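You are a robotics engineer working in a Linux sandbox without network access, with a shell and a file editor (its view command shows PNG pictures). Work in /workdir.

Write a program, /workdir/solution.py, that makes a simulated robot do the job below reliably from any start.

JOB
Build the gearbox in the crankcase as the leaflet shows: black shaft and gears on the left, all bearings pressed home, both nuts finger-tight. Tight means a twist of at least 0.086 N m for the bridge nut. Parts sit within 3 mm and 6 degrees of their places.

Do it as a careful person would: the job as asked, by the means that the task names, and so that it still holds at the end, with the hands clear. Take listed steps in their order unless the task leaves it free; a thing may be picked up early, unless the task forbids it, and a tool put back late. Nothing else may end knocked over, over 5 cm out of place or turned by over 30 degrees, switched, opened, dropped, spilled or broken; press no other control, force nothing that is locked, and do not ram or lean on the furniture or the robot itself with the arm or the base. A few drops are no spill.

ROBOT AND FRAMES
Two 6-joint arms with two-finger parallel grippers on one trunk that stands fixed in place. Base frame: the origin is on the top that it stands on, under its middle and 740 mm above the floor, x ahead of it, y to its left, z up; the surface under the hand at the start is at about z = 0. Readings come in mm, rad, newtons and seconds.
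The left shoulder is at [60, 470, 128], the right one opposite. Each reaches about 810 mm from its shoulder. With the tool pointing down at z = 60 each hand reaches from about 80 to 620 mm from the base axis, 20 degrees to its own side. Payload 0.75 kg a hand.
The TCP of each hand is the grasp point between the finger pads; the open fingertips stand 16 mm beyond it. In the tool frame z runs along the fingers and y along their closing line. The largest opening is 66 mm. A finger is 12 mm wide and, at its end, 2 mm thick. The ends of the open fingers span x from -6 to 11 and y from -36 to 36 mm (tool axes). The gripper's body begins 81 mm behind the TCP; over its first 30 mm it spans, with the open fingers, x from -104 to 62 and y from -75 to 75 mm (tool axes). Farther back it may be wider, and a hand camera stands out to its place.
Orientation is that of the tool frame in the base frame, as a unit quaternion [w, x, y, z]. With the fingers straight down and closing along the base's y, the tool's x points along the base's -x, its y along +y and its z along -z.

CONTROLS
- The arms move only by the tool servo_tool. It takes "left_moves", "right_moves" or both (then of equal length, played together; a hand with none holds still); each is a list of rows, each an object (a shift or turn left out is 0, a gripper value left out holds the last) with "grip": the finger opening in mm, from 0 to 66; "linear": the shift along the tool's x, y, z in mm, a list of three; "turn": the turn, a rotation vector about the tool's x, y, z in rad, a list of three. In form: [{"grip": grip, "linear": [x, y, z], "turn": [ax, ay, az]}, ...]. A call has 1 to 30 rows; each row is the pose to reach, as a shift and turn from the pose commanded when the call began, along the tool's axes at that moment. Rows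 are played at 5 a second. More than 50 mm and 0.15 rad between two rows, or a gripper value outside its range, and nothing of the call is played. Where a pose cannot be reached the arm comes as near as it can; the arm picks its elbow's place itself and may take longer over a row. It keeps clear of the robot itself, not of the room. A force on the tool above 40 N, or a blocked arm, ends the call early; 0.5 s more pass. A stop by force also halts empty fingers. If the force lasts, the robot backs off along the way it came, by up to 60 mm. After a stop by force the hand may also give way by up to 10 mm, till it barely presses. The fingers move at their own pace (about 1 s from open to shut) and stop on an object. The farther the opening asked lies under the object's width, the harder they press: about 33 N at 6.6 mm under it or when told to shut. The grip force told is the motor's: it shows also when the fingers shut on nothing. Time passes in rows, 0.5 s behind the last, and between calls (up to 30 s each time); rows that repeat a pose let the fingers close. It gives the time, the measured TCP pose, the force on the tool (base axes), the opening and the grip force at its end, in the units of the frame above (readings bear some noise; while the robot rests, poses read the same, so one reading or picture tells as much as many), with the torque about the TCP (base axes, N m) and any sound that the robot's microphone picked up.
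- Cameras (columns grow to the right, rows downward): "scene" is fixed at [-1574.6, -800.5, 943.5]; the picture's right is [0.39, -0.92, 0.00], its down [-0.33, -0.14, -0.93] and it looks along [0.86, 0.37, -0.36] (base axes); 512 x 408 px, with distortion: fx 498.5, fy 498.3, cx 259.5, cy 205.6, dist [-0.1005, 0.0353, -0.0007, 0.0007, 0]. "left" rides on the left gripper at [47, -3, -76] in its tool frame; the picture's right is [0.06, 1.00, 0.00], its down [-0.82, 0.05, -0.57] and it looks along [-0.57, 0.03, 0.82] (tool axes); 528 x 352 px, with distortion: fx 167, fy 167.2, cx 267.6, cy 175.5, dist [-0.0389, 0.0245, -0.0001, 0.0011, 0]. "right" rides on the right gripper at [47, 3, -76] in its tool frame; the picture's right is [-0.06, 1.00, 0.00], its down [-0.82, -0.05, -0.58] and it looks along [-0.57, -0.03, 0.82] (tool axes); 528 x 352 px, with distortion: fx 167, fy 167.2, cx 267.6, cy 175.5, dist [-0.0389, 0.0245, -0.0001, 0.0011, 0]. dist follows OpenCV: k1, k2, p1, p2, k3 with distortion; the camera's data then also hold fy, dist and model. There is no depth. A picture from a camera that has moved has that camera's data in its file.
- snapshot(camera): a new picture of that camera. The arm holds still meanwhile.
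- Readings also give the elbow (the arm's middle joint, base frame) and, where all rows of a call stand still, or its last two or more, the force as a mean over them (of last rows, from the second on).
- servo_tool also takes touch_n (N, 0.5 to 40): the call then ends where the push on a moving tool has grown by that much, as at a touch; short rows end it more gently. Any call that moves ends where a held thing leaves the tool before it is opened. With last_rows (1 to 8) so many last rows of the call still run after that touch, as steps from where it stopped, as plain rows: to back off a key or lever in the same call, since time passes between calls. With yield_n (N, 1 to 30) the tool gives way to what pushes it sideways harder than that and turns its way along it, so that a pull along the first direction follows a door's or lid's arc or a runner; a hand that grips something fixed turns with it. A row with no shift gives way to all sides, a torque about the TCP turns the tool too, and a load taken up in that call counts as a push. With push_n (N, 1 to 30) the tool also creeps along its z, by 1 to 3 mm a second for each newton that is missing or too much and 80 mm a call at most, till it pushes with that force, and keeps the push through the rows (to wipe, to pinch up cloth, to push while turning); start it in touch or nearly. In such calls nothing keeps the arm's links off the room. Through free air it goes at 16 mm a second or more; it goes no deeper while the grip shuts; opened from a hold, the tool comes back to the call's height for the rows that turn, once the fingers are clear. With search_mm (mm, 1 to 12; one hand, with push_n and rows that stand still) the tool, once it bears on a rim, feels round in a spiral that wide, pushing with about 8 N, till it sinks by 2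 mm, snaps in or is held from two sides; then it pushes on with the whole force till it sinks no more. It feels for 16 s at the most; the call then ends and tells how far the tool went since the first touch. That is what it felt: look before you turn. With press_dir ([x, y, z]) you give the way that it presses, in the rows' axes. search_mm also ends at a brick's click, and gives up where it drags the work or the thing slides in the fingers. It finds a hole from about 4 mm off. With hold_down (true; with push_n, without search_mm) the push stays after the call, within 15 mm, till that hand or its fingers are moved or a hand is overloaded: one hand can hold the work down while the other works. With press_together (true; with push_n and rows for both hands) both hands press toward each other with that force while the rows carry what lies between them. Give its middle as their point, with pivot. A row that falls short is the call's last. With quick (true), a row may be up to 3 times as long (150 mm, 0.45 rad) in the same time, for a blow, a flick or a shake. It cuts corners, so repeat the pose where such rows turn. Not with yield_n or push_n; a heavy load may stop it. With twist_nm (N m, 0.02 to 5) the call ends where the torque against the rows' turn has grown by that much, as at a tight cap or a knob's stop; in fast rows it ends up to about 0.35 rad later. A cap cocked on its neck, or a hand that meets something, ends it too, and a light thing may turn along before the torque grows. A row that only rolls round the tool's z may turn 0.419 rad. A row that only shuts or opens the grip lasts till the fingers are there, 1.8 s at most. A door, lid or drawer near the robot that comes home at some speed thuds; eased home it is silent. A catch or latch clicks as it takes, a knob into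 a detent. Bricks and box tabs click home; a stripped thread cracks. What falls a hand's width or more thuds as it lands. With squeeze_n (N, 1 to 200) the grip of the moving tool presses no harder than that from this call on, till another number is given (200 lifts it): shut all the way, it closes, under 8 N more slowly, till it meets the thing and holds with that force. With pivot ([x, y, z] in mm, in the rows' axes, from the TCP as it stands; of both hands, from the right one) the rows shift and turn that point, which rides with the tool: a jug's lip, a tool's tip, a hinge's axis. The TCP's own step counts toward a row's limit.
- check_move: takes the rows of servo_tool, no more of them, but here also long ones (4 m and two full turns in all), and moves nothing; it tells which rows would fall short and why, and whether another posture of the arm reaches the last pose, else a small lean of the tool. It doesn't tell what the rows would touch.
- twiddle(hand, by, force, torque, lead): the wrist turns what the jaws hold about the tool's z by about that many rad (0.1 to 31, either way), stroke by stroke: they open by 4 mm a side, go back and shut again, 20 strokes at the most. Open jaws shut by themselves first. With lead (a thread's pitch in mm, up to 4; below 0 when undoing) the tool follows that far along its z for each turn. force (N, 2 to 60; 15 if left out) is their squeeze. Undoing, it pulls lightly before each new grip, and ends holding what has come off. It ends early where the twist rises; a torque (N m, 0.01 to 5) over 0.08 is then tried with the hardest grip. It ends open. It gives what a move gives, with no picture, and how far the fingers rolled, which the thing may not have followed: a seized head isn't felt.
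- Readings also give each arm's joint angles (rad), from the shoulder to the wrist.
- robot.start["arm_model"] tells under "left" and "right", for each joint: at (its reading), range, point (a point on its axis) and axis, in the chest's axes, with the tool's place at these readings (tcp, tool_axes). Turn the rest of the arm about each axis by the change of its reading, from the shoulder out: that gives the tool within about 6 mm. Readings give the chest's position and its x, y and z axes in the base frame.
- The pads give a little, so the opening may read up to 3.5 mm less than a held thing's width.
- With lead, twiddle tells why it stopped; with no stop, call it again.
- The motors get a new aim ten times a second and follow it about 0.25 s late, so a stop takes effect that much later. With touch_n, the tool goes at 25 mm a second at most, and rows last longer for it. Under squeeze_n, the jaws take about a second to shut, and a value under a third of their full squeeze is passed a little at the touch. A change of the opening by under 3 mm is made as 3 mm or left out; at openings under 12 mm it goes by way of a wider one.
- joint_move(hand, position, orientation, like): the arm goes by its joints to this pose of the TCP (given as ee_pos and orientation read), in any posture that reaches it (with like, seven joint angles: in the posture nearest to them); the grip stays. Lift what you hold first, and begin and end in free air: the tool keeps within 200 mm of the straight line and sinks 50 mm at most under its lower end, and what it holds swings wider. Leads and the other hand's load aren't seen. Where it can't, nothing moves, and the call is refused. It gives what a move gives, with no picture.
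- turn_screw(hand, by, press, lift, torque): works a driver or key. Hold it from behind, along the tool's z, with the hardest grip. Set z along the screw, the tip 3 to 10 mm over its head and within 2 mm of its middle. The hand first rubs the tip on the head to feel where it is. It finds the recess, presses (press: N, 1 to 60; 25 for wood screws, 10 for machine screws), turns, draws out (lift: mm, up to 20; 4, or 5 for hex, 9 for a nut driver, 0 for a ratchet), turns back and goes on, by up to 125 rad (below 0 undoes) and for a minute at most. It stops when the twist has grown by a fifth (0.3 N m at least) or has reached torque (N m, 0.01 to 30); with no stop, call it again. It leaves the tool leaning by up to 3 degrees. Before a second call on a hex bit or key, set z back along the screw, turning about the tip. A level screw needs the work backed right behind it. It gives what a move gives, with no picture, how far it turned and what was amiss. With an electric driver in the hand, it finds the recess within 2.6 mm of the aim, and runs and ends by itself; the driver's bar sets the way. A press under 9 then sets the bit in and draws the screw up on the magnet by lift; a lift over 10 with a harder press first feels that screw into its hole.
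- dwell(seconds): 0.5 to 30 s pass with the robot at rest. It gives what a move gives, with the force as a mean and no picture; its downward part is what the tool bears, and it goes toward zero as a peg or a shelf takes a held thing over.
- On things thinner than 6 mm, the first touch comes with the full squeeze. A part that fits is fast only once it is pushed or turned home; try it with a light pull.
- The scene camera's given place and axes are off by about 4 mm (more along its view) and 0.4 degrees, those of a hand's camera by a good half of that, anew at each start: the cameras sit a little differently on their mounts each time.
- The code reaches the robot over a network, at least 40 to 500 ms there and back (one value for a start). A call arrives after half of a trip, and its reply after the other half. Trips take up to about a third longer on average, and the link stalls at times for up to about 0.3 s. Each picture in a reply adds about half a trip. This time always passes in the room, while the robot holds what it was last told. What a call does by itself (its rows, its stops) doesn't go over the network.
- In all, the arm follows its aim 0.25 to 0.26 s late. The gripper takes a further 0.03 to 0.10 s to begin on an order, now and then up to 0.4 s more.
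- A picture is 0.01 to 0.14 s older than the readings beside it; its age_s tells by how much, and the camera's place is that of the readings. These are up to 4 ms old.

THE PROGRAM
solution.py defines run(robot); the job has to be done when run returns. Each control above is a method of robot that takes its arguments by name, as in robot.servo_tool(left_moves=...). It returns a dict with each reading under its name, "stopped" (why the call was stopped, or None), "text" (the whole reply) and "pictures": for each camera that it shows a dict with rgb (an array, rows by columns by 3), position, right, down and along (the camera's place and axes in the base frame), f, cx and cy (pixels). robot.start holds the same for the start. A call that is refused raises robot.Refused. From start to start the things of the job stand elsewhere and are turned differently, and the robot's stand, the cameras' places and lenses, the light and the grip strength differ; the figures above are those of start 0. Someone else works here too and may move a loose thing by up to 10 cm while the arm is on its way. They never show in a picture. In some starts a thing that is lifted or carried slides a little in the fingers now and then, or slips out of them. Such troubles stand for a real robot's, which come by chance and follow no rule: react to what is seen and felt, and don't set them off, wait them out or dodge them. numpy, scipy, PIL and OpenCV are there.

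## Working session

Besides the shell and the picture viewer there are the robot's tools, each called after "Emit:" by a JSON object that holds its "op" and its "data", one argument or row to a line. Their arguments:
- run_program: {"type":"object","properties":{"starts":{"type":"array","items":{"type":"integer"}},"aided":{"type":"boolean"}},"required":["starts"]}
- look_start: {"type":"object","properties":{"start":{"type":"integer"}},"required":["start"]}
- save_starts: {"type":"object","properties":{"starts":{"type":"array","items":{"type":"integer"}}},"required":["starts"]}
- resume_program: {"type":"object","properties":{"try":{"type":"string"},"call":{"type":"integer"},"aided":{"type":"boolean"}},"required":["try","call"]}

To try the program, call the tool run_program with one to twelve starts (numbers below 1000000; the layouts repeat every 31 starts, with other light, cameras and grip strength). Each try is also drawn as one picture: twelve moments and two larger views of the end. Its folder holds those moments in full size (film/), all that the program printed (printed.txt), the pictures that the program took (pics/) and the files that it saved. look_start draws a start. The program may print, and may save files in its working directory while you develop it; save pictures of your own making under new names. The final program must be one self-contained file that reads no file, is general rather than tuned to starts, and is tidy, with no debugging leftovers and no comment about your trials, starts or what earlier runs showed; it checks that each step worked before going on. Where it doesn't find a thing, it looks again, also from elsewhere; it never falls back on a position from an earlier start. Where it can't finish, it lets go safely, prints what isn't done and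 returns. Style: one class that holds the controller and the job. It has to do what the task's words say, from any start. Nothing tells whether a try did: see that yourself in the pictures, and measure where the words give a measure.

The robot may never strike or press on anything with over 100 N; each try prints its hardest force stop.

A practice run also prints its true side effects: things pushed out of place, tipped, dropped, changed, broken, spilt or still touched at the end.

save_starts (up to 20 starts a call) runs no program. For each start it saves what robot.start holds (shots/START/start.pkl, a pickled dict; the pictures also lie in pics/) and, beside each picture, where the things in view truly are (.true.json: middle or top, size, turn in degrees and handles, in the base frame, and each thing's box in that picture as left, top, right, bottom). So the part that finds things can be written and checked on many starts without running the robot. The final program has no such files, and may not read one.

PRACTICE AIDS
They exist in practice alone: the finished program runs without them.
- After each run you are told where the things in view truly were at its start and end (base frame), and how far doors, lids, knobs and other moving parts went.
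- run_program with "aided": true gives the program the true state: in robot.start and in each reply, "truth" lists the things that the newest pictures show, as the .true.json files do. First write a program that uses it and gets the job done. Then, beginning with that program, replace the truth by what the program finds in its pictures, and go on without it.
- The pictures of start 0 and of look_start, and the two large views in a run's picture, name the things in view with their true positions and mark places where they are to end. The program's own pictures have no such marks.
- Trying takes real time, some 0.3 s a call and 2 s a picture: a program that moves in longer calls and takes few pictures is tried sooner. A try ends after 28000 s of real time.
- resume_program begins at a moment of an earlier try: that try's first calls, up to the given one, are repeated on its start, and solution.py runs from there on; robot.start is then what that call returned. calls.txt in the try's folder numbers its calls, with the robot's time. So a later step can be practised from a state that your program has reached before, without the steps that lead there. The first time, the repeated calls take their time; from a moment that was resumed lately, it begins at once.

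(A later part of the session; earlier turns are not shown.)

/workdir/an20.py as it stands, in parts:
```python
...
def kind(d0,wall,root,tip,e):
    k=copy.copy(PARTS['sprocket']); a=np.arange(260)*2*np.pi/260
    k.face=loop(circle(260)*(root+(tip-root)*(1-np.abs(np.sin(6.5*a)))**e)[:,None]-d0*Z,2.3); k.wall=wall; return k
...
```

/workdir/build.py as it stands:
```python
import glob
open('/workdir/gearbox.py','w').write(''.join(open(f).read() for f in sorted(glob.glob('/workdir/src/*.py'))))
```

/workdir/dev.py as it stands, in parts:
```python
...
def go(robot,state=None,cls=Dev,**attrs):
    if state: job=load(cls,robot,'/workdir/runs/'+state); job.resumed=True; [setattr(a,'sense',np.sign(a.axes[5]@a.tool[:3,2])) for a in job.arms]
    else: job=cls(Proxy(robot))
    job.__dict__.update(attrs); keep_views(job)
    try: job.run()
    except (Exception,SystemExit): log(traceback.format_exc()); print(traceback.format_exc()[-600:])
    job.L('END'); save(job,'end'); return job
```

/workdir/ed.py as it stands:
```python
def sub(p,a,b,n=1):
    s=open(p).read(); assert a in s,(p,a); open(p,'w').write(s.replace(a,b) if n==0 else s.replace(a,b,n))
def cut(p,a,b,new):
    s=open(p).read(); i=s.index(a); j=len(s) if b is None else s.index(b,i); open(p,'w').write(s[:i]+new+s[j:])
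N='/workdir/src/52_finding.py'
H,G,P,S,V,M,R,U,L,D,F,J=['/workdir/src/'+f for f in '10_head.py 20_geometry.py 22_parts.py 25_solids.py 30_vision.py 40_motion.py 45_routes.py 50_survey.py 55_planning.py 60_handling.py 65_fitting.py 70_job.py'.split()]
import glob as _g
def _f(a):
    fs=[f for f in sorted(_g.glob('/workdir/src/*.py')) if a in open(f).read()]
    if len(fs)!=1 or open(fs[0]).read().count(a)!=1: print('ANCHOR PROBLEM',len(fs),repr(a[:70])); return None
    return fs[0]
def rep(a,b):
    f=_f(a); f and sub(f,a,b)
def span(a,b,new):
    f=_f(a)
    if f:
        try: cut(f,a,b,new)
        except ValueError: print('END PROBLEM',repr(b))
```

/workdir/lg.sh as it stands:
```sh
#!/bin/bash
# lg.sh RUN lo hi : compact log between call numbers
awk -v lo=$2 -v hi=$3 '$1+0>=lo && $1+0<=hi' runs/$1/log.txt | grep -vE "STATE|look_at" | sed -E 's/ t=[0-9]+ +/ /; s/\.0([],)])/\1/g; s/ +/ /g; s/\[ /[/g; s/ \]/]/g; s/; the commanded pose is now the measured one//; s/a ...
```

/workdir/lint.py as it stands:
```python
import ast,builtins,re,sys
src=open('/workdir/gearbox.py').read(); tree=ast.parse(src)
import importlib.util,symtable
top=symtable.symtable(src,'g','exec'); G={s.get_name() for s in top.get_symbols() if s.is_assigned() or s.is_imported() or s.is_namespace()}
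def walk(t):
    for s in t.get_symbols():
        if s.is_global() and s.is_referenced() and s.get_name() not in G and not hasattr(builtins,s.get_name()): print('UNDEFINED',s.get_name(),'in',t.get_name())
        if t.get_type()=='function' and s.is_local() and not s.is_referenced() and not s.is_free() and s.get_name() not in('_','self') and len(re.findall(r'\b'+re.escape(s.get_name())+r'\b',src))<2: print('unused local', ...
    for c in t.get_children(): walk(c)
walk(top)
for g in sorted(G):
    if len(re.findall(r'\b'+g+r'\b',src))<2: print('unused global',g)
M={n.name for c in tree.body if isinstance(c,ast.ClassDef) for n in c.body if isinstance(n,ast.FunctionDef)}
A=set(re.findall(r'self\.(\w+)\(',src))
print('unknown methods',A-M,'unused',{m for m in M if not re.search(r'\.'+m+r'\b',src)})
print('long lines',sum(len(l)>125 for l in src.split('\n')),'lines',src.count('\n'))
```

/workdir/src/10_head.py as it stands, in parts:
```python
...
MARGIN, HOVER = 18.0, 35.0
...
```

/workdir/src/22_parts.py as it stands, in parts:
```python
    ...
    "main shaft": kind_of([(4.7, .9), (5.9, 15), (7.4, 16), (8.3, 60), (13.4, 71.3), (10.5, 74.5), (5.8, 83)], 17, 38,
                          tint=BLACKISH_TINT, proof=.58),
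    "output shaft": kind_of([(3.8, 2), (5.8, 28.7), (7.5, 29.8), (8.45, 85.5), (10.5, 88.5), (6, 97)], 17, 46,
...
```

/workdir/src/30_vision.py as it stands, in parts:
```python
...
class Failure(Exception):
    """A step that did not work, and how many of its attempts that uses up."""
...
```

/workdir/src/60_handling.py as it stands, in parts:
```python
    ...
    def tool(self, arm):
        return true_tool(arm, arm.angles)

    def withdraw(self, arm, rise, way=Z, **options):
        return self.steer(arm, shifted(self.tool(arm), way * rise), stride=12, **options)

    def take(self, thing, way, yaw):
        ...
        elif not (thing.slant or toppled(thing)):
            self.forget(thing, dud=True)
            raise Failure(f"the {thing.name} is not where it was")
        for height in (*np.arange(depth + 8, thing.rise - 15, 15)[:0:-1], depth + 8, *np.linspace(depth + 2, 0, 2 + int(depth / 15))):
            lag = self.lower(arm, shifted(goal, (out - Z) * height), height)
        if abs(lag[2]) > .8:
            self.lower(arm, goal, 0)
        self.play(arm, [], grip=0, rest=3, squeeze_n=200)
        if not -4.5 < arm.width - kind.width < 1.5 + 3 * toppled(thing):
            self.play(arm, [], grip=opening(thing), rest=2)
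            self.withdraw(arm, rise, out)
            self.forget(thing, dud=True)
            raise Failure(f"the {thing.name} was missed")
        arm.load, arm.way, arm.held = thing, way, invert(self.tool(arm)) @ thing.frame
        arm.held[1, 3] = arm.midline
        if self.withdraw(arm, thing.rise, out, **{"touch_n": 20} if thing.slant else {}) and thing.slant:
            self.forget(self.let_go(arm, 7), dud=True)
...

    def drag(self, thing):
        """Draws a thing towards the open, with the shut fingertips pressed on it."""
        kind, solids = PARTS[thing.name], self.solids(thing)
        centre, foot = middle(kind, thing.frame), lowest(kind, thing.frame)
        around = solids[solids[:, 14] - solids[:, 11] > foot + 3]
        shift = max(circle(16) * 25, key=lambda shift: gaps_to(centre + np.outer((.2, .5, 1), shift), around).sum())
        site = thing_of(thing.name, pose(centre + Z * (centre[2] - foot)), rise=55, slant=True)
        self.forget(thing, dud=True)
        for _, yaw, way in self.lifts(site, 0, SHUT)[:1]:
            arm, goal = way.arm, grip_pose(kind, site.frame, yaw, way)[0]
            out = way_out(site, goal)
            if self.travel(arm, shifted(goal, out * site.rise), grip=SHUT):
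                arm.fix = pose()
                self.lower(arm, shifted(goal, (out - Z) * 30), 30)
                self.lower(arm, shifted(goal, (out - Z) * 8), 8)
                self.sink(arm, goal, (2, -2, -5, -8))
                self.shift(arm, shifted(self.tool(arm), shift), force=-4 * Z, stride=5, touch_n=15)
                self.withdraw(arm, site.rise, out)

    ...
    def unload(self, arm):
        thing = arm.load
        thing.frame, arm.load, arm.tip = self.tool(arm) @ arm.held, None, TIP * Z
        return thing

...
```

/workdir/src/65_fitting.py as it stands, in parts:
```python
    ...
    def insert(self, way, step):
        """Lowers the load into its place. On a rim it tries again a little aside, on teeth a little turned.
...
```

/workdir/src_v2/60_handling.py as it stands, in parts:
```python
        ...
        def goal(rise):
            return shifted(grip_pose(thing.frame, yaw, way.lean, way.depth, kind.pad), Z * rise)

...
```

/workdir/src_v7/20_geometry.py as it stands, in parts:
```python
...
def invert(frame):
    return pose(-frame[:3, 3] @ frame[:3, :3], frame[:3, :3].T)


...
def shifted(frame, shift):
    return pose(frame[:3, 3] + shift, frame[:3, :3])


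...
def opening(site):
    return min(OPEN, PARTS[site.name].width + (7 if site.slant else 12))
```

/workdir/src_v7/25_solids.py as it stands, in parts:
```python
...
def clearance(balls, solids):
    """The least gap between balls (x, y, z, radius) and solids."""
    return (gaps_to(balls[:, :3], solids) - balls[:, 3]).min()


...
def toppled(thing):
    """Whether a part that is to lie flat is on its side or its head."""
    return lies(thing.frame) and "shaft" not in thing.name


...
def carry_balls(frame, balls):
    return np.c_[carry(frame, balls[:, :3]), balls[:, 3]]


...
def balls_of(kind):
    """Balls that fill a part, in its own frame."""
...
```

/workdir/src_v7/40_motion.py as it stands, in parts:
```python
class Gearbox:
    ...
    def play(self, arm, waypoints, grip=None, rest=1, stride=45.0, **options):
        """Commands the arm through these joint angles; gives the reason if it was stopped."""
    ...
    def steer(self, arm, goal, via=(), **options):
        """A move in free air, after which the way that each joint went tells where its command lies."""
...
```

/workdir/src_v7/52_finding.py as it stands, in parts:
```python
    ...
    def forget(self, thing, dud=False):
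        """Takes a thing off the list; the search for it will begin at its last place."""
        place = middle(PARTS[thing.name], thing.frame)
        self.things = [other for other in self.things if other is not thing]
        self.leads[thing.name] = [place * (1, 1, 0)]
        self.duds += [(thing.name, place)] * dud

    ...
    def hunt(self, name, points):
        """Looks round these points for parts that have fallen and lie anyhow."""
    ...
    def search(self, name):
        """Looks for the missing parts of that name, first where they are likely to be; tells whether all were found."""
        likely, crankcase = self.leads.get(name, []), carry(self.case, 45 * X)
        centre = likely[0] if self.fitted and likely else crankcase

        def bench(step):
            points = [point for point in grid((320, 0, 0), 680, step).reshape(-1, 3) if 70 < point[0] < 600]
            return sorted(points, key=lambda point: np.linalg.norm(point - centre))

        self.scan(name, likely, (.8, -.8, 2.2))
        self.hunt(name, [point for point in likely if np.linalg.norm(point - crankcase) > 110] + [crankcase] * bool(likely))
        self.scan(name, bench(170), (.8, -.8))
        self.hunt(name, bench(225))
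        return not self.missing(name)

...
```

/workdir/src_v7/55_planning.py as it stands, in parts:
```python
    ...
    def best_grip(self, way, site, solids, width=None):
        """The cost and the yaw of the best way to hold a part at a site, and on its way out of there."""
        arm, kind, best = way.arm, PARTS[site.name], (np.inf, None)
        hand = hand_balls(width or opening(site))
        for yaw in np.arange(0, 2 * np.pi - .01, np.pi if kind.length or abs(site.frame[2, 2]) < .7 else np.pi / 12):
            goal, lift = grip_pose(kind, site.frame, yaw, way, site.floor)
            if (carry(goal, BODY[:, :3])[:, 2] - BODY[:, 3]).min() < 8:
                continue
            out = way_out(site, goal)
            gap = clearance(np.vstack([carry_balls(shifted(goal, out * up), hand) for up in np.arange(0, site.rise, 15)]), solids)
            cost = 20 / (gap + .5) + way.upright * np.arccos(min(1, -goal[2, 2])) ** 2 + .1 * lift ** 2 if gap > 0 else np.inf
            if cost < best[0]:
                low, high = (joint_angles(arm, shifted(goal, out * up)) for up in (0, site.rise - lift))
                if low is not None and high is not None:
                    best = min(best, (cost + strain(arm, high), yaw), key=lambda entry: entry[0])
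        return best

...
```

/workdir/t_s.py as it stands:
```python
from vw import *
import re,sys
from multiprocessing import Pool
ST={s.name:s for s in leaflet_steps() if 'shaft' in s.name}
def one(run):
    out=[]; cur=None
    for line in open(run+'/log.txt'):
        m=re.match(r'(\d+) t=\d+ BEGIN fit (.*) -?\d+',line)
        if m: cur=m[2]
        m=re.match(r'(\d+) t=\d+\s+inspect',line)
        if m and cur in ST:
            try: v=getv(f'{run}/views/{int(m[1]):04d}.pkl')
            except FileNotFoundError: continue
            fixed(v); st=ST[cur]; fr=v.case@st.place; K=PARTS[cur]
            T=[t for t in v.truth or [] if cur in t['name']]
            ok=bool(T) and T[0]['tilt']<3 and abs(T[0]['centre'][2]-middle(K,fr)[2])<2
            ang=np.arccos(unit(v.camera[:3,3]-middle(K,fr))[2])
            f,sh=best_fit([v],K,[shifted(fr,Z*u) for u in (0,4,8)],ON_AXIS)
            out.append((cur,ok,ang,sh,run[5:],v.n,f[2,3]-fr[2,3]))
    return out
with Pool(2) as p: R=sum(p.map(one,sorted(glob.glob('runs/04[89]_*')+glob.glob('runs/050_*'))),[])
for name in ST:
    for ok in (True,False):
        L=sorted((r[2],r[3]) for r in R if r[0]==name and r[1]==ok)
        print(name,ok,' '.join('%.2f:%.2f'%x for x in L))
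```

```bash
cd /workdir; cat > e2.py <<'E'
from ed import *
span('        if not -4.5 < arm.width - kind.width < 1.5 + 3 * toppled(thing):','    def drag(self','''        if -4.5 < arm.width - kind.width < 1.5 + 3 * toppled(thing):
            arm.load, arm.way, arm.held = thing, way, invert(self.tool(arm)) @ thing.frame
            arm.held[1, 3] = arm.midline
            self.withdraw(arm, thing.rise, out, **{"touch_n": 20} if thing.slant else {})
            if self.tool(arm)[2, 3] > goal[2, 3] + thing.rise - 15:
                thing.floor, thing.rise, thing.slant = None, HOVER, False
                return
            self.steer(arm, goal, stride=12)
            self.unload(arm)
        self.play(arm, [], grip=opening(thing), rest=2)
        self.withdraw(arm, rise, out)
        self.forget(thing, dud=True)
        raise Failure(f"the {thing.name} could not be picked up")

''')
rep('''        return self.steer(arm, shifted(self.tool(arm), way * rise), stride=12, **options)''','''        self.steer(arm, shifted(self.tool(arm), way * rise), stride=12, **options)''')
rep('''            cost = 20 / (gap + .5)''','''            if site.slant and width is None:
                passing = [carry_balls(shifted(site.frame, out * up), balls_of(kind)) for up in np.arange(12, site.rise, 8)]
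                gap = min(gap, clearance(np.vstack(passing), solids) + 3)
            cost = 20 / (gap + .5)''')
rep('''        self.hunt(name, bench(225))
''','''        self.hunt(name, bench(225)[:2 if "shaft" in name else None])
''')
E
python3 e2.py; python3 build.py; python3 lint.py | tail -5; sed -i "s#glob.glob('runs/050_\*'))#glob.glob('runs/05[01]_*'))#" t_s.py; timeout 500 python3 t_s.py | grep main | cut -c1-1500
```

```text
unknown methods set() unused set()
long lines 18 lines 2044
main shaft True 0.26:0.73 0.26:0.88 0.27:0.90 0.27:0.86 0.28:0.69 0.28:0.87 0.28:0.88 0.28:0.79 0.28:0.82 0.28:0.91 0.41:0.84 0.46:0.85 0.46:0.90 0.46:0.84 0.46:0.80 0.46:0.88 0.46:0.85 0.47:0.83 0.47:0.90 0.47:0.84 0.47:0.72 0.48:0.87 0.48:0.91 0.48:0.83 0.48:0.78 0.48:0.90 0.48:0.91 0.48:0.87 0.48:0.76 0.48:0.86 0.48:0.98 0.48:0.87 0.49:0.85 0.49:0.89 0.49:0.91 0.49:0.79 0.49:0.77 0.49:0.87 0.49:0.94 0.49:0.82 0.49:0.78 0.49:0.92 0.49:0.84 0.49:0.81 0.49:0.91 0.49:0.75 0.50:0.87 0.50:0.84 0.50:0.79 0.50:0.77 0.50:0.86 0.50:0.91 0.50:0.90 0.50:0.93 0.51:0.83 0.51:0.89 0.51:0.79 0.51:0.86 0.51:0.98 0.52:0.86 0.53:0.87 0.70:0.68 0.73:0.67 0.75:0.60 0.77:0.85 0.82:0.66 0.89:0.84 0.92:0.69
main shaft False 0.27:0.43 0.28:0.38 0.28:0.40 0.29:0.44 0.30:0.38 0.30:0.45 0.31:0.61 0.31:0.36 0.32:0.39 0.46:0.27 0.47:0.31 0.48:0.44 0.49:0.27 0.51:0.45 0.52:0.42 0.53:0.35 0.55:0.27 0.56:0.28
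```

```bash
cd /workdir; sed -i 's/proof=.58/proof=.6/' src/22_parts.py; python3 build.py; cat > solution.py <<'E'
import sys; sys.path.insert(0,'/workdir')
from dev import *
def run(robot): go(robot,cap=2600)
E
python3 -c "
import dev"; rm -f log.txt
```

```text
(no output)
```

Emit:
{"op": "run_program", "data": {
  "starts": [62,64,65,66,69,71,72,74,75,77,78,81],
  "aided": true
}}

```text
start 62: the program ran to its end; ended at 1370 s after 824 calls; force stops 0; side effects: none; picture: runs/056_start62/film.png
truly, at the start (base frame, mm): main shaft middle [478.0, 319.0, 11.0], turned -140.0 degrees; output shaft middle [383.0, 286.0, 56.0], turned -110.0 degrees; white ringed silver gear middle [237.0, -201.0, 6.0], turned -66.0 degrees; red ringed black gear middle [101.0, 276.0, 6.0], turned -24.0 degrees; red ringed silver gear middle [332.0, -123.0, 6.0], turned 61.0 degrees; yellow ringed black gear middle [173.0, 338.0, 6.0], turned -66.0 degrees; yellow ringed silver gear middle [109.0, -86.0, 6.0], turned 36.0 degrees; blue ringed black gear middle [180.0, 157.0, 6.0], turned -98.0 degrees; blue ringed silver gear middle [131.0, -212.0, 6.0], turned 152.0 degrees; brass spacer middle [445.0, 445.0, 4.0], turned 50.0 degrees; bearing bridge middle [453.0, -185.0, 5.0], turned -56.0 degrees; front sprocket middle [220.0, -433.0, 6.0], turned -29.0 degrees; large bearing middle [315.0, 194.0, 5.0], turned -180.0 degrees; large bearing middle [302.0, 271.0, 5.0], turned -106.0 degrees; small bearing middle [243.0, 305.0, 4.0], turned 94.0 degrees; bridge nut middle [332.0, -279.0, 5.0], turned -106.0 degrees
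truly, at the end (base frame, mm): main shaft middle [276.0, 71.0, 73.0], turned -128.0 degrees; output shaft middle [276.0, 30.0, 80.0], turned -146.0 degrees; white ringed silver gear middle [276.0, 29.0, 49.0], turned -54.0 degrees; red ringed silver gear middle [276.0, 30.0, 61.0], turned 58.0 degrees; yellow ringed silver gear middle [276.0, 30.0, 73.0], turned 50.0 degrees; blue ringed black gear middle [276.0, 70.0, 85.0], turned -155.0 degrees; blue ringed silver gear middle [276.0, 30.0, 85.0], turned 133.0 degrees; bearing bridge middle [276.0, 50.0, 105.0], turned -90.0 degrees; front sprocket middle [276.0, 29.0, 118.0], turned -149.0 degrees; bridge nut middle [276.0, -32.0, 115.0], turned -93.0 degrees; small bearing middle [276.0, 71.0, 108.0], turned -96.0 degrees; bridge nut middle [276.0, 132.0, 115.0], turned -100.0 degrees; shaft board middle [394.0, 319.0, 8.0], turned -111.0 degrees; box of nitrile gloves middle [656.0, -480.0, 33.0], turned -95.0 degrees; leaflet middle [616.0, 138.0, 133.0], turned -87.0 degrees
Trouble: the white gear is not where it was.
The gearbox is built.

start 64: the program ran to its end; ended at 1417 s after 860 calls; force stops 0; side effects: none; picture: runs/056_start64/film.png
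truly, at the start (base frame, mm): main shaft middle [565.0, 411.0, 42.0], turned -143.0 degrees; output shaft middle [412.0, 331.0, 56.0], turned -88.0 degrees; white ringed silver gear middle [234.0, -130.0, 6.0], turned -73.0 degrees; red ringed black gear middle [171.0, 328.0, 6.0], turned 68.0 degrees; red ringed silver gear middle [335.0, -2.0, 6.0], turned -151.0 degrees; yellow ringed black gear middle [112.0, 337.0, 6.0], turned 1.0 degrees; yellow ringed silver gear middle [128.0, -18.0, 6.0], turned 145.0 degrees; blue ringed black gear middle [178.0, 167.0, 6.0], turned -73.0 degrees; blue ringed silver gear middle [255.0, -239.0, 6.0], turned -49.0 degrees; brass spacer middle [412.0, 465.0, 4.0], turned 101.0 degrees; brass spacer middle [361.0, 470.0, 4.0], turned 2.0 degrees; bearing bridge middle [441.0, -205.0, 5.0], turned 39.0 degrees; front sprocket middle [144.0, -260.0, 6.0], turned 107.0 degrees; large bearing middle [253.0, 312.0, 5.0], turned 114.0 degrees; large bearing middle [332.0, 329.0, 5.0], turned -164.0 degrees; small bearing middle [317.0, 417.0, 4.0], turned -158.0 degrees
truly, at the end (base frame, mm): main shaft middle [276.0, 171.0, 73.0], turned 171.0 degrees; output shaft middle [276.0, 129.0, 80.0], turned -129.0 degrees; white ringed silver gear middle [276.0, 129.0, 49.0], turned -61.0 degrees; red ringed silver gear middle [276.0, 129.0, 61.0], turned -128.0 degrees; bearing bridge middle [276.0, 150.0, 105.0], turned 90.0 degrees; front sprocket middle [276.0, 130.0, 118.0], turned 48.0 degrees; small bearing middle [276.0, 171.0, 108.0], turned 126.0 degrees; bridge nut middle [276.0, 68.0, 115.0], turned -6.0 degrees; shaft board middle [411.0, 366.0, 8.0], turned -88.0 degrees; box of nitrile gloves middle [656.0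, -380.0, 33.0], turned -95.0 degrees; leaflet middle [561.0, 151.0, 133.0], turned -87.0 degrees
Trouble: the blue black gear slipped in the fingers.
The gearbox is built.

start 65: the program ran to its end; ended at 1471 s after 876 calls; force stops 0; side effects: none; picture: runs/056_start65/film.png
truly, at the start (base frame, mm): main shaft middle [464.0, 393.0, 42.0], turned -98.0 degrees; output shaft middle [403.0, 274.0, 56.0], turned -94.0 degrees; white ringed silver gear middle [224.0, -123.0, 6.0], turned -91.0 degrees; red ringed black gear middle [196.0, 369.0, 6.0], turned 77.0 degrees; red ringed silver gear middle [282.0, -13.0, 6.0], turned -23.0 degrees; yellow ringed black gear middle [267.0, 516.0, 6.0], turned -18.0 degrees; yellow ringed silver gear middle [107.0, 12.0, 6.0], turned -33.0 degrees; blue ringed black gear middle [223.0, 300.0, 6.0], turned -108.0 degrees; blue ringed silver gear middle [209.0, -231.0, 6.0], turned -103.0 degrees; brass spacer middle [182.0, 427.0, 4.0], turned 9.0 degrees; brass spacer middle [472.0, 437.0, 4.0], turned 19.0 degrees; bearing bridge middle [425.0, -109.0, 5.0], turned -93.0 degrees; front sprocket middle [335.0, -106.0, 6.0], turned 88.0 degrees; large bearing middle [298.0, 299.0, 5.0], turned 152.0 degrees; large bearing middle [322.0, 425.0, 5.0], turned 115.0 degrees; small bearing middle [380.0, 419.0, 4.0], turned -9.0 degrees
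truly, at the end (base frame, mm): main shaft middle [276.0, 171.0, 73.0], turned 152.0 degrees; output shaft middle [276.0, 129.0, 80.0], turned -55.0 degrees; bearing bridge middle [276.0, 150.0, 105.0], turned -90.0 degrees; front sprocket middle [276.0, 129.0, 118.0], turned 2.0 degrees; small bearing middle [276.0, 170.0, 108.0], turned -39.0 degrees; bridge nut middle [276.0, 68.0, 115.0], turned -34.0 degrees; shaft board middle [405.0, 309.0, 8.0], turned -94.0 degrees; box of nitrile gloves middle [656.0, -380.0, 33.0], turned -95.0 degrees; leaflet middle [589.0, 140.0, 133.0], turned -97.0 degrees
Trouble: the small bearing has stuck on its way in.
The gearbox is built.

start 66: the program ran to its end; ended at 1508 s after 883 calls; force stops 0; side effects: none; picture: runs/056_start66/film.png
truly, at the start (base frame, mm): main shaft middle [342.0, 293.0, 17.0], turned -79.0 degrees; output shaft middle [434.0, 242.0, 56.0], turned -84.0 degrees; white ringed silver gear middle [138.0, -14.0, 6.0], turned -20.0 degrees; red ringed black gear middle [150.0, 351.0, 6.0], turned 170.0 degrees; red ringed silver gear middle [425.0, -40.0, 6.0], turned -31.0 degrees; yellow ringed black gear middle [197.0, 580.0, 6.0], turned 93.0 degrees; yellow ringed silver gear middle [338.0, -6.0, 6.0], turned -87.0 degrees; blue ringed black gear middle [85.0, 265.0, 6.0], turned -136.0 degrees; blue ringed silver gear middle [224.0, -66.0, 6.0], turned -77.0 degrees; brass spacer middle [336.0, 641.0, 4.0], turned -102.0 degrees; brass spacer middle [517.0, 514.0, 4.0], turned 38.0 degrees; bearing bridge middle [503.0, -238.0, 5.0], turned 119.0 degrees; front sprocket middle [145.0, 91.0, 6.0], turned -103.0 degrees; large bearing middle [316.0, 294.0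, 5.0], turned -122.0 degrees; large bearing middle [292.0, 360.0, 5.0], turned 144.0 degrees; small bearing middle [290.0, 431.0, 4.0], turned 55.0 degrees
truly, at the end (base frame, mm): main shaft middle [276.0, 171.0, 73.0], turned -44.0 degrees; output shaft middle [276.0, 130.0, 80.0], turned 178.0 degrees; white ringed silver gear middle [276.0, 129.0, 49.0], turned -35.0 degrees; red ringed silver gear middle [276.0, 130.0, 61.0], turned -46.0 degrees; yellow ringed silver gear middle [276.0, 130.0, 73.0], turned -72.0 degrees; blue ringed black gear middle [276.0, 171.0, 85.0], turned -86.0 degrees; blue ringed silver gear middle [276.0, 130.0, 85.0], turned -64.0 degrees; bearing bridge middle [276.0, 150.0, 105.0], turned -90.0 degrees; front sprocket middle [277.0, 130.0, 118.0], turned -5.0 degrees; bridge nut middle [276.0, 68.0, 115.0], turned 150.0 degrees; small bearing middle [276.0, 171.0, 108.0], turned -168.0 degrees; bridge nut middle [276.0, 232.0, 115.0], turned -83.0 degrees; shaft board middle [430.0, 277.0, 8.0], turned -85.0 degrees; box of nitrile gloves middle [656.0, -380.0, 33.0], turned -95.0 degrees; leaflet middle [598.0, 147.0, 133.0], turned -86.0 degrees
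Trouble: the large bearing is not where it was.
Trouble: the small bearing has stuck on its way in.
The gearbox is built.

start 69: the program ran to its end; ended at 1691 s after 1053 calls; force stops 1, the hardest at 40 N; side effects: none; picture: runs/056_start69/film.png
truly, at the start (base frame, mm): main shaft middle [427.0, 387.0, 49.0], turned -109.0 degrees; output shaft middle [405.0, 320.0, 56.0], turned -109.0 degrees; white ringed silver gear middle [255.0, -113.0, 6.0], turned -100.0 degrees; red ringed black gear middle [235.0, 356.0, 6.0], turned 57.0 degrees; red ringed silver gear middle [439.0, 14.0, 6.0], turned 131.0 degrees; yellow ringed black gear middle [251.0, 546.0, 6.0], turned 176.0 degrees; yellow ringed silver gear middle [212.0, -13.0, 6.0], turned -67.0 degrees; blue ringed black gear middle [121.0, 296.0, 6.0], turned -53.0 degrees; blue ringed silver gear middle [167.0, -174.0, 6.0], turned -172.0 degrees; brass spacer middle [477.0, 503.0, 4.0], turned 61.0 degrees; bearing bridge middle [220.0, -355.0, 5.0], turned -176.0 degrees; front sprocket middle [541.0, -181.0, 6.0], turned -100.0 degrees; large bearing middle [308.0, 330.0, 5.0], turned -32.0 degrees; large bearing middle [265.0, 419.0, 5.0], turned -112.0 degrees; small bearing middle [321.0, 455.0, 4.0], turned 3.0 degrees; bridge nut middle [372.0, -176.0, 5.0], turned 149.0 degrees
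truly, at the end (base frame, mm): main shaft middle [276.0, 171.0, 73.0], turned -179.0 degrees; output shaft middle [276.0, 129.0, 80.0], turned -164.0 degrees; blue ringed black gear middle [276.0, 171.0, 85.0], turned -19.0 degrees; bearing bridge middle [276.0, 150.0, 105.0], turned 90.0 degrees; front sprocket middle [276.0, 129.0, 118.0], turned -107.0 degrees; small bearing middle [276.0, 170.0, 108.0], turned -52.0 degrees; bridge nut middle [276.0, 68.0, 115.0], turned -137.0 degrees; shaft board middle [415.0, 353.0, 8.0], turned -108.0 degrees; box of nitrile gloves middle [656.0, -380.0, 33.0], turned -95.0 degrees; leaflet middle [629.0, 198.0, 133.0], turned -90.0 degrees
Trouble: the spacer does not go in.
Trouble: the spacer is not where it was.
Trouble: the spacer could not be picked up.
Trouble: the spacer does not go in.
The gearbox is built.

start 71: the program ran to its end; ended at 1541 s after 1006 calls; force stops 0; side effects: none; picture: runs/056_start71/film.png
truly, at the start (base frame, mm): main shaft middle [458.0, 228.0, 42.0], turned 139.0 degrees; output shaft middle [400.0, 192.0, 56.0], turned -85.0 degrees; white ringed silver gear middle [172.0, -199.0, 6.0], turned 105.0 degrees; red ringed black gear middle [185.0, 271.0, 6.0], turned 82.0 degrees; red ringed silver gear middle [270.0, -266.0, 6.0], turned 116.0 degrees; yellow ringed black gear middle [46.0, 223.0, 6.0], turned -19.0 degrees; yellow ringed silver gear middle [293.0, -140.0, 6.0], turned -106.0 degrees; blue ringed black gear middle [148.0, 170.0, 6.0], turned 159.0 degrees; blue ringed silver gear middle [125.0, -281.0, 6.0], turned -164.0 degrees; brass spacer middle [518.0, 261.0, 4.0], turned -61.0 degrees; brass spacer middle [248.0, 341.0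, 4.0], turned -30.0 degrees; bearing bridge middle [415.0, -422.0, 5.0], turned -174.0 degrees; front sprocket middle [192.0, -450.0, 6.0], turned 143.0 degrees; large bearing middle [286.0, 144.0, 5.0], turned -138.0 degrees; large bearing middle [324.0, 242.0, 5.0], turned -77.0 degrees; small bearing middle [321.0, 309.0, 4.0], turned 5.0 degrees
truly, at the end (base frame, mm): main shaft middle [276.0, 21.0, 73.0], turned 65.0 degrees; output shaft middle [276.0, -21.0, 80.0], turned -85.0 degrees; white ringed silver gear middle [276.0, -20.0, 49.0], turned 104.0 degrees; red ringed silver gear middle [276.0, -20.0, 61.0], turned 128.0 degrees; yellow ringed silver gear middle [276.0, -20.0, 73.0], turned -126.0 degrees; blue ringed black gear middle [276.0, 21.0, 85.0], turned 146.0 degrees; bearing bridge middle [276.0, 0.0, 105.0], turned -90.0 degrees; front sprocket middle [276.0, -21.0, 118.0], turned -148.0 degrees; small bearing middle [276.0, 21.0, 108.0], turned -55.0 degrees; small bearing middle [276.0, -20.0, 108.0], turned -30.0 degrees; bridge nut middle [276.0, 82.0, 115.0], turned -160.0 degrees; shaft board middle [397.0, 228.0, 8.0], turned -84.0 degrees; box of nitrile gloves middle [656.0, -530.0, 33.0], turned -95.0 degrees
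Trouble: the main shaft does not go in.
The gearbox is built.

start 72: the program ran to its end; ended at 1474 s after 853 calls; force stops 0; side effects: none; picture: runs/056_start72/film.png
truly, at the start (base frame, mm): main shaft middle [354.0, 311.0, 42.0], turned 119.0 degrees; output shaft middle [412.0, 221.0, 56.0], turned -92.0 degrees; white ringed silver gear middle [219.0, -167.0, 6.0], turned -88.0 degrees; red ringed black gear middle [204.0, 312.0, 6.0], turned 91.0 degrees; red ringed silver gear middle [401.0, -78.0, 6.0], turned -102.0 degrees; yellow ringed black gear middle [131.0, 308.0, 6.0], turned 60.0 degrees; yellow ringed silver gear middle [86.0, -167.0, 6.0], turned -108.0 degrees; blue ringed black gear middle [135.0, 206.0, 6.0], turned -47.0 degrees; blue ringed silver gear middle [147.0, -255.0, 6.0], turned -17.0 degrees; brass spacer middle [420.0, 367.0, 4.0], turned 89.0 degrees; brass spacer middle [208.0, 503.0, 4.0], turned 165.0 degrees; bearing bridge middle [541.0, -202.0, 5.0], turned 165.0 degrees; front sprocket middle [368.0, -415.0, 6.0], turned -142.0 degrees; large bearing middle [345.0, 212.0, 5.0], turned -71.0 degrees; large bearing middle [256.0, 221.0, 5.0], turned 83.0 degrees; small bearing middle [292.0, 371.0, 4.0], turned -73.0 degrees
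truly, at the end (base frame, mm): main shaft middle [276.0, 71.0, 73.0], turned 58.0 degrees; output shaft middle [276.0, 29.0, 80.0], turned -114.0 degrees; white ringed silver gear middle [276.0, 29.0, 49.0], turned -89.0 degrees; bearing bridge middle [276.0, 50.0, 105.0], turned -90.0 degrees; front sprocket middle [276.0, 30.0, 118.0], turned -178.0 degrees; small bearing middle [276.0, 70.0, 108.0], turned -103.0 degrees; bridge nut middle [276.0, -32.0, 115.0], turned -119.0 degrees; shaft board middle [413.0, 256.0, 8.0], turned -93.0 degrees; box of nitrile gloves middle [656.0, -480.0, 33.0], turned -95.0 degrees; leaflet middle [582.0, 96.0, 133.0], turned -88.0 degrees
Trouble: the yellow silver gear slipped in the fingers.
The gearbox is built.

start 74: the program ran to its end; ended at 1607 s after 970 calls; force stops 0; side effects: none; picture: runs/056_start74/film.png
truly, at the start (base frame, mm): main shaft middle [513.0, 306.0, 42.0], turned -141.0 degrees; output shaft middle [379.0, 249.0, 56.0], turned -93.0 degrees; white ringed silver gear middle [204.0, -146.0, 6.0], turned 151.0 degrees; red ringed black gear middle [204.0, 357.0, 6.0], turned 21.0 degrees; red ringed silver gear middle [401.0, -109.0, 6.0], turned -96.0 degrees; yellow ringed black gear middle [268.0, 461.0, 6.0], turned 2.0 degrees; yellow ringed silver gear middle [304.0, -113.0, 6.0], turned 101.0 degrees; blue ringed black gear middle [73.0, 187.0, 6.0], turned 50.0 degrees; blue ringed silver gear middle [174.0, -254.0, 6.0], turned 150.0 degrees; brass spacer middle [144.0, 249.0, 4.0], turned -50.0 degrees; bearing bridge middle [507.0, -243.0, 5.0], turned -1.0 degrees; front sprocket middle [375.0, -354.0, 6.0], turned 71.0 degrees; large bearing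 middle [227.0, 270.0, 5.0], turned -117.0 degrees; large bearing middle [315.0, 349.0, 5.0], turned -116.0 degrees; small bearing middle [421.0, 432.0, 4.0], turned -115.0 degrees; bridge nut middle [291.0, -240.0, 5.0], turned -179.0 degrees
truly, at the end (base frame, mm): main shaft middle [276.0, 121.0, 73.0], turned -172.0 degrees; output shaft middle [276.0, 79.0, 80.0], turned -86.0 degrees; bearing bridge middle [276.0, 100.0, 105.0], turned 90.0 degrees; front sprocket middle [276.0, 80.0, 118.0], turned 35.0 degrees; small bearing middle [276.0, 121.0, 108.0], turned 169.0 degrees; bridge nut middle [276.0, 18.0, 115.0], turned 144.0 degrees; shaft board middle [381.0, 284.0, 8.0], turned -93.0 degrees; box of nitrile gloves middle [656.0, -430.0, 33.0], turned -95.0 degrees
Trouble: the main shaft slipped in the fingers.
Trouble: the blue silver gear slipped in the fingers.
The gearbox is built.

start 75: the program ran to its end; ended at 2601 s after 734 calls; force stops 0; side effects: gb lower is still touched; picture: runs/056_start75/film.png
truly, at the start (base frame, mm): main shaft middle [405.0, 359.0, 49.0], turned -97.0 degrees; output shaft middle [397.0, 289.0, 56.0], turned -97.0 degrees; white ringed silver gear middle [335.0, -57.0, 6.0], turned 5.0 degrees; red ringed black gear middle [183.0, 379.0, 6.0], turned -172.0 degrees; red ringed silver gear middle [383.0, 94.0, 6.0], turned 61.0 degrees; yellow ringed black gear middle [116.0, 595.0, 6.0], turned -78.0 degrees; yellow ringed silver gear middle [229.0, -23.0, 6.0], turned 80.0 degrees; blue ringed black gear middle [132.0, 224.0, 6.0], turned 32.0 degrees; blue ringed silver gear middle [249.0, -106.0, 6.0], turned -177.0 degrees; brass spacer middle [397.0, 623.0,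 4.0], turned 1.0 degrees; brass spacer middle [274.0, 297.0, 4.0], turned -107.0 degrees; bearing bridge middle [557.0, -152.0, 5.0], turned -22.0 degrees; front sprocket middle [131.0, 45.0, 6.0], turned 87.0 degrees; large bearing middle [330.0, 294.0, 5.0], turned -114.0 degrees; large bearing middle [339.0, 411.0, 5.0], turned 175.0 degrees; small bearing middle [418.0, 452.0, 4.0], turned -92.0 degrees
truly, at the end (base frame, mm): main shaft middle [405.0, 359.0, 49.0], turned -97.0 degrees; output shaft middle [397.0, 289.0, 56.0], turned -97.0 degrees; white ringed silver gear middle [335.0, -57.0, 6.0], turned 5.0 degrees; red ringed black gear middle [183.0, 379.0, 6.0], turned -172.0 degrees; red ringed silver gear middle [383.0, 94.0, 6.0], turned 61.0 degrees; yellow ringed black gear middle [116.0, 595.0, 6.0], turned -78.0 degrees; yellow ringed silver gear middle [229.0, -23.0, 6.0], turned 80.0 degrees; blue ringed black gear middle [132.0, 224.0, 6.0], turned 32.0 degrees; blue ringed silver gear middle [249.0, -106.0, 6.0], turned -177.0 degrees; brass spacer middle [274.0, 297.0, 4.0], turned -107.0 degrees; bearing bridge middle [557.0, -152.0, 5.0], turned -22.0 degrees; front sprocket middle [131.0, 45.0, 6.0], turned 87.0 degrees; large bearing middle [276.0, 171.0, 39.0], turned 95.0 degrees; large bearing middle [276.0, 129.0, 35.0], turned 114.0 degrees; bridge nut middle [402.0, -242.0, 5.0], turned -26.0 degrees; bridge nut middle [375.0, -144.0, 5.0], turned -172.0 degrees
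Trouble: the large bearing is not where it was.
gearbox.py", line 1145, in steer
    stopped = self.shift(arm, goal, via=via, **options)
  File "/workdir/gearbox.py", line 1140, in shift
    return self.play(arm, [*via, start + lead, angles + load + lead], **options)
           ~~~~~~~~~^^^^^^^^^^^^^^^^^^^^^^^^^^^^^^^^^^^^^^^^^^^^^^^^^^^^^^^^^^^^
  File "/workdir/gearbox.py", line 1111, in play
    stopped = self.call("servo_tool", **{arm.side + "_moves": rows}, **options)
  File "/workdir/dev.py", line 16, in call
    if s.robot.t>s.cap: raise SystemExit('time cap')
                        ^^^^^^^^^^^^^^^^^^^^^^^^^^^^
SystemExit: time cap

start 77: the program ran to its end; ended at 1727 s after 1004 calls; force stops 0; side effects: none; picture: runs/056_start77/film.png
truly, at the start (base frame, mm): main shaft middle [407.0, 408.0, 11.0], turned -155.0 degrees; output shaft middle [378.0, 238.0, 56.0], turned -84.0 degrees; white ringed silver gear middle [43.0, -104.0, 6.0], turned -114.0 degrees; red ringed black gear middle [166.0, 351.0, 6.0], turned -63.0 degrees; red ringed silver gear middle [264.0, -76.0, 6.0], turned -144.0 degrees; yellow ringed black gear middle [265.0, 470.0, 6.0], turned 80.0 degrees; yellow ringed silver gear middle [171.0, -73.0, 6.0], turned -47.0 degrees; blue ringed black gear middle [54.0, 222.0, 6.0], turned 52.0 degrees; blue ringed silver gear middle [19.0, -191.0, 6.0], turned -132.0 degrees; brass spacer middle [198.0, 538.0, 4.0], turned 110.0 degrees; brass spacer middle [462.0, 339.0, 4.0], turned -121.0 degrees; bearing bridge middle [313.0, -420.0, 5.0], turned -130.0 degrees; front sprocket middle [359.0, -133.0, 6.0], turned -64.0 degrees; large bearing middle [229.0, 280.0, 5.0], turned -141.0 degrees; large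 bearing middle [164.0, 263.0, 5.0], turned -119.0 degrees; small bearing middle [191.0, 444.0, 4.0], turned 122.0 degrees
truly, at the end (base frame, mm): main shaft middle [226.0, 121.0, 73.0], turned -34.0 degrees; output shaft middle [226.0, 80.0, 80.0], turned -11.0 degrees; white ringed silver gear middle [226.0, 79.0, 49.0], turned -115.0 degrees; red ringed silver gear middle [226.0, 79.0, 61.0], turned -128.0 degrees; yellow ringed silver gear middle [226.0, 79.0, 73.0], turned -34.0 degrees; blue ringed black gear middle [226.0, 121.0, 85.0], turned 68.0 degrees; blue ringed silver gear middle [226.0, 80.0, 85.0], turned -162.0 degrees; bearing bridge middle [226.0, 100.0, 105.0], turned -90.0 degrees; front sprocket middle [226.0, 80.0, 118.0], turned 165.0 degrees; small bearing middle [226.0, 120.0, 108.0], turned 122.0 degrees; bridge nut middle [226.0, 18.0, 115.0], turned -85.0 degrees; shaft board middle [375.0, 273.0, 8.0], turned -84.0 degrees; box of nitrile gloves middle [606.0, -430.0, 33.0], turned -95.0 degrees
Trouble: the large bearing is not where it was.
Trouble: the main shaft does not go in.
Trouble: the red silver gear could not be picked up.
The gearbox is built.

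start 78: the program ran to its end; ended at 1501 s after 815 calls; force stops 0; side effects: none; picture: runs/056_start78/film.png
truly, at the start (base frame, mm): main shaft middle [403.0, 176.0, 42.0], turned -81.0 degrees; output shaft middle [467.0, 31.0, 56.0], turned -57.0 degrees; white ringed silver gear middle [25.0, -289.0, 6.0], turned 174.0 degrees; red ringed black gear middle [148.0, 150.0, 6.0], turned 39.0 degrees; red ringed silver gear middle [337.0, -253.0, 6.0], turned 100.0 degrees; yellow ringed black gear middle [150.0, 318.0, 6.0], turned 49.0 degrees; yellow ringed silver gear middle [153.0, -191.0, 6.0], turned 94.0 degrees; blue ringed black gear middle [86.0, 28.0, 6.0], turned 79.0 degrees; blue ringed silver gear middle [175.0, -331.0, 6.0], turned -20.0 degrees; brass spacer middle [393.0, 277.0, 4.0], turned -162.0 degrees; brass spacer middle [186.0, 246.0, 4.0], turned -12.0 degrees; bearing bridge middle [544.0, -338.0, 5.0], turned 148.0 degrees; front sprocket middle [406.0, -170.0, 6.0], turned 84.0 degrees; large bearing middle [164.0, 69.0, 5.0], turned -142.0 degrees; large bearing middle [345.0, 202.0, 5.0], turned -149.0 degrees; small bearing middle [228.0, 140.0, 4.0], turned 37.0 degrees
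truly, at the end (base frame, mm): main shaft middle [276.0, -29.0, 73.0], turned -126.0 degrees; output shaft middle [276.0, -71.0, 80.0], turned -63.0 degrees; white ringed silver gear middle [276.0, -71.0, 49.0], turned -11.0 degrees; red ringed silver gear middle [276.0, -71.0, 61.0], turned 98.0 degrees; yellow ringed black gear middle [276.0, -29.0, 73.0], turned -114.0 degrees; yellow ringed silver gear middle [276.0, -71.0, 73.0], turned 101.0 degrees; blue ringed black gear middle [276.0, -29.0, 85.0], turned 112.0 degrees; blue ringed silver gear middle [276.0, -71.0, 85.0], turned 27.0 degrees; bearing bridge middle [276.0, -50.0, 105.0], turned -90.0 degrees; front sprocket middle [276.0, -71.0, 118.0], turned 174.0 degrees; large bearing middle [276.0, -29.0, 35.0], turned -179.0 degrees; small bearing middle [276.0, -71.0, 108.0], turned 82.0 degrees; bridge nut middle [276.0, 32.0, 115.0], turned -102.0 degrees; small bearing middle [276.0, -29.0, 108.0], turned -45.0 degrees; bridge nut middle [276.0, -132.0, 115.0], turned 109.0 degrees; box of nitrile gloves middle [656.0, -580.0, 33.0], turned -95.0 degrees
The gearbox is built.

start 81: the program ran to its end; ended at 2133 s after 968 calls; force stops 0; side effects: none; picture: runs/056_start81/film.png
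truly, at the start (base frame, mm): main shaft middle [556.0, 163.0, 42.0], turned -100.0 degrees; output shaft middle [391.0, 178.0, 56.0], turned -93.0 degrees; white ringed silver gear middle [260.0, -236.0, 6.0], turned -115.0 degrees; red ringed black gear middle [262.0, 172.0, 6.0], turned -38.0 degrees; red ringed silver gear middle [388.0, -136.0, 6.0], turned 180.0 degrees; yellow ringed black gear middle [97.0, 232.0, 6.0], turned 38.0 degrees; yellow ringed silver gear middle [122.0, -128.0, 6.0], turned 100.0 degrees; blue ringed black gear middle [182.0, 29.0, 6.0], turned -115.0 degrees; blue ringed silver gear middle [296.0, -331.0, 6.0], turned 1.0 degrees; brass spacer middle [561.0, 267.0, 4.0], turned -158.0 degrees; bearing bridge middle [475.0, -517.0, 5.0], turned 147.0 degrees; front sprocket middle [400.0, -274.0, 6.0], turned 104.0 degrees; large bearing middle [254.0, 112.0, 5.0], turned -169.0 degrees; large bearing middle [194.0, 123.0, 5.0], turned -140.0 degrees; small bearing middle [334.0, 166.0, 4.0], turned -66.0 degrees; small bearing middle [458.0, 312.0, 4.0], turned 156.0 degrees
truly, at the end (base frame, mm): main shaft middle [276.0, -29.0, 73.0], turned -144.0 degrees; white ringed silver gear middle [276.0, -71.0, 49.0], turned -112.0 degrees; red ringed silver gear middle [276.0, -71.0, 61.0], turned 84.0 degrees; yellow ringed silver gear middle [276.0, -71.0, 73.0], turned 116.0 degrees; blue ringed black gear middle [276.0, -29.0, 85.0], turned -40.0 degrees; blue ringed silver gear middle [276.0, -71.0, 85.0], turned -18.0 degrees; bearing bridge middle [276.0, -50.0, 105.0], turned -90.0 degrees; front sprocket middle [276.0, -71.0, 118.0], turned 140.0 degrees; small bearing middle [276.0, -30.0, 108.0], turned -157.0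 degrees; bridge nut middle [276.0, 32.0, 115.0], turned -14.0 degrees; bridge nut middle [276.0, -132.0, 115.0], turned -93.0 degrees; shaft board middle [393.0, 214.0, 8.0], turned -93.0 degrees; box of nitrile gloves middle [656.0, -580.0, 33.0], turned -95.0 degrees; leaflet middle [566.0, -88.0, 133.0], turned -90.0 degrees
Trouble: the small bearing is not where it was.
The gearbox is built.
```

```bash
cd /workdir; ./lg.sh 056_start75 85 330 170 | sed -E 's/\(\[[0-9, -]+, 5\], [0-9]+, [-0-9]+\),? ?//' | head -70
```

```text
91 EXPLORED cpu 88 case [274.4 150.5 0.] missing ['yellow black gear', 'main shaft']
91 BEGIN clear_fallen output shaft -21
91 OK clear_fallen output shaft -21 cpu 0 
91 scan main shaft 2
118 strays 107 main shaft [404.2 358.7 45.4] 125 cpu 215 0.93 [404.1 358.5 52.9] tilt 0 yaw -172 ; 0.72 [312. 275.5 26.4] tilt 86 yaw 179 ; 0.64 [290.1 281.4 29.9] tilt 7
130 strays 118 main shaft [404.1 358.5 52.9] 18 cpu 18 0.94 [404. 358.5 52.6] tilt 0 yaw 161 ; 0.54 [404.5 355.5 59.5] tilt 167 yaw 100 ; 0.50 [384.7 371.8 21.3] tilt 105
140 strays 130 main shaft [312. 275.5 26.4] 18 cpu 13 0.70 [311.2 272.4 28.4] tilt 87 yaw -179 ; 0.46 [314.4 288.3 52.9] tilt 143 yaw -101 ; 0.44 [329.2 264.9 40.3] tilt 
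149 strays 140 main shaft [290.1 281.4 29.9] 18 cpu 12 0.57 [290.2 283. 31.1] tilt 76 yaw 11 ; 0.48 [289.2 270.7 32.3] tilt 93 yaw 176 ; 0.37 [299.5 287.2 53.5] tilt 147 
160 strays 149 main shaft [397.9 -554.9 45.4] 125 cpu 208 0.65 [468.1 -622. 38.9] tilt 38 yaw 21 ; 0.56 [468.8 -621.8 14.5] tilt 107 yaw -152 ; 0.55 [445.6 -618.5 36.4] t
172 strays 160 main shaft [468.1 -622. 38.9] 18 cpu 15 0.70 [468.7 -624.5 41.1] tilt 44 yaw 30 ; 0.64 [467.8 -633.5 44.8] tilt 24 yaw 180 ; 0.57 [458.7 -634.5 40.1] tilt 
185 strays 172 main shaft [468.8 -621.8 14.5] 18 cpu 13 0.66 [461.6 -633.8 34.3] tilt 147 yaw -164 ; 0.59 [487.7 -634.8 37.8] tilt 14 yaw 177 ; 0.55 [463.7 -635.3 30.1] t
197 strays 185 main shaft [445.6 -618.5 36.4] 18 cpu 11 0.70 [463. -633.9 39.8] tilt 24 yaw -177 ; 0.66 [441.4 -635.9 22.3] tilt 119 yaw -166 ; 0.63 [432.2 -635. 16.] til
211 strays 197 main shaft [319.4 150.3 45.4] 125 cpu 186 0.54 [355.2 108.7 47.6] tilt 167 yaw -111 ; 0.49 [354.5 102.6 49.5] tilt 23 yaw -91 ; 0.49 [344.3 68.9 43.4] tilt
211 scan main shaft 27
330 strays 320 main shaft [320. 225. 45.4] 125 cpu 153 0.41 [322.2 285.9 48.3] tilt 165 yaw 55 ; 0.41 [319. 306.9 49.5] tilt 24 yaw 130 ; 0.38 [330.6 272.1 36.2] tilt 50 
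```

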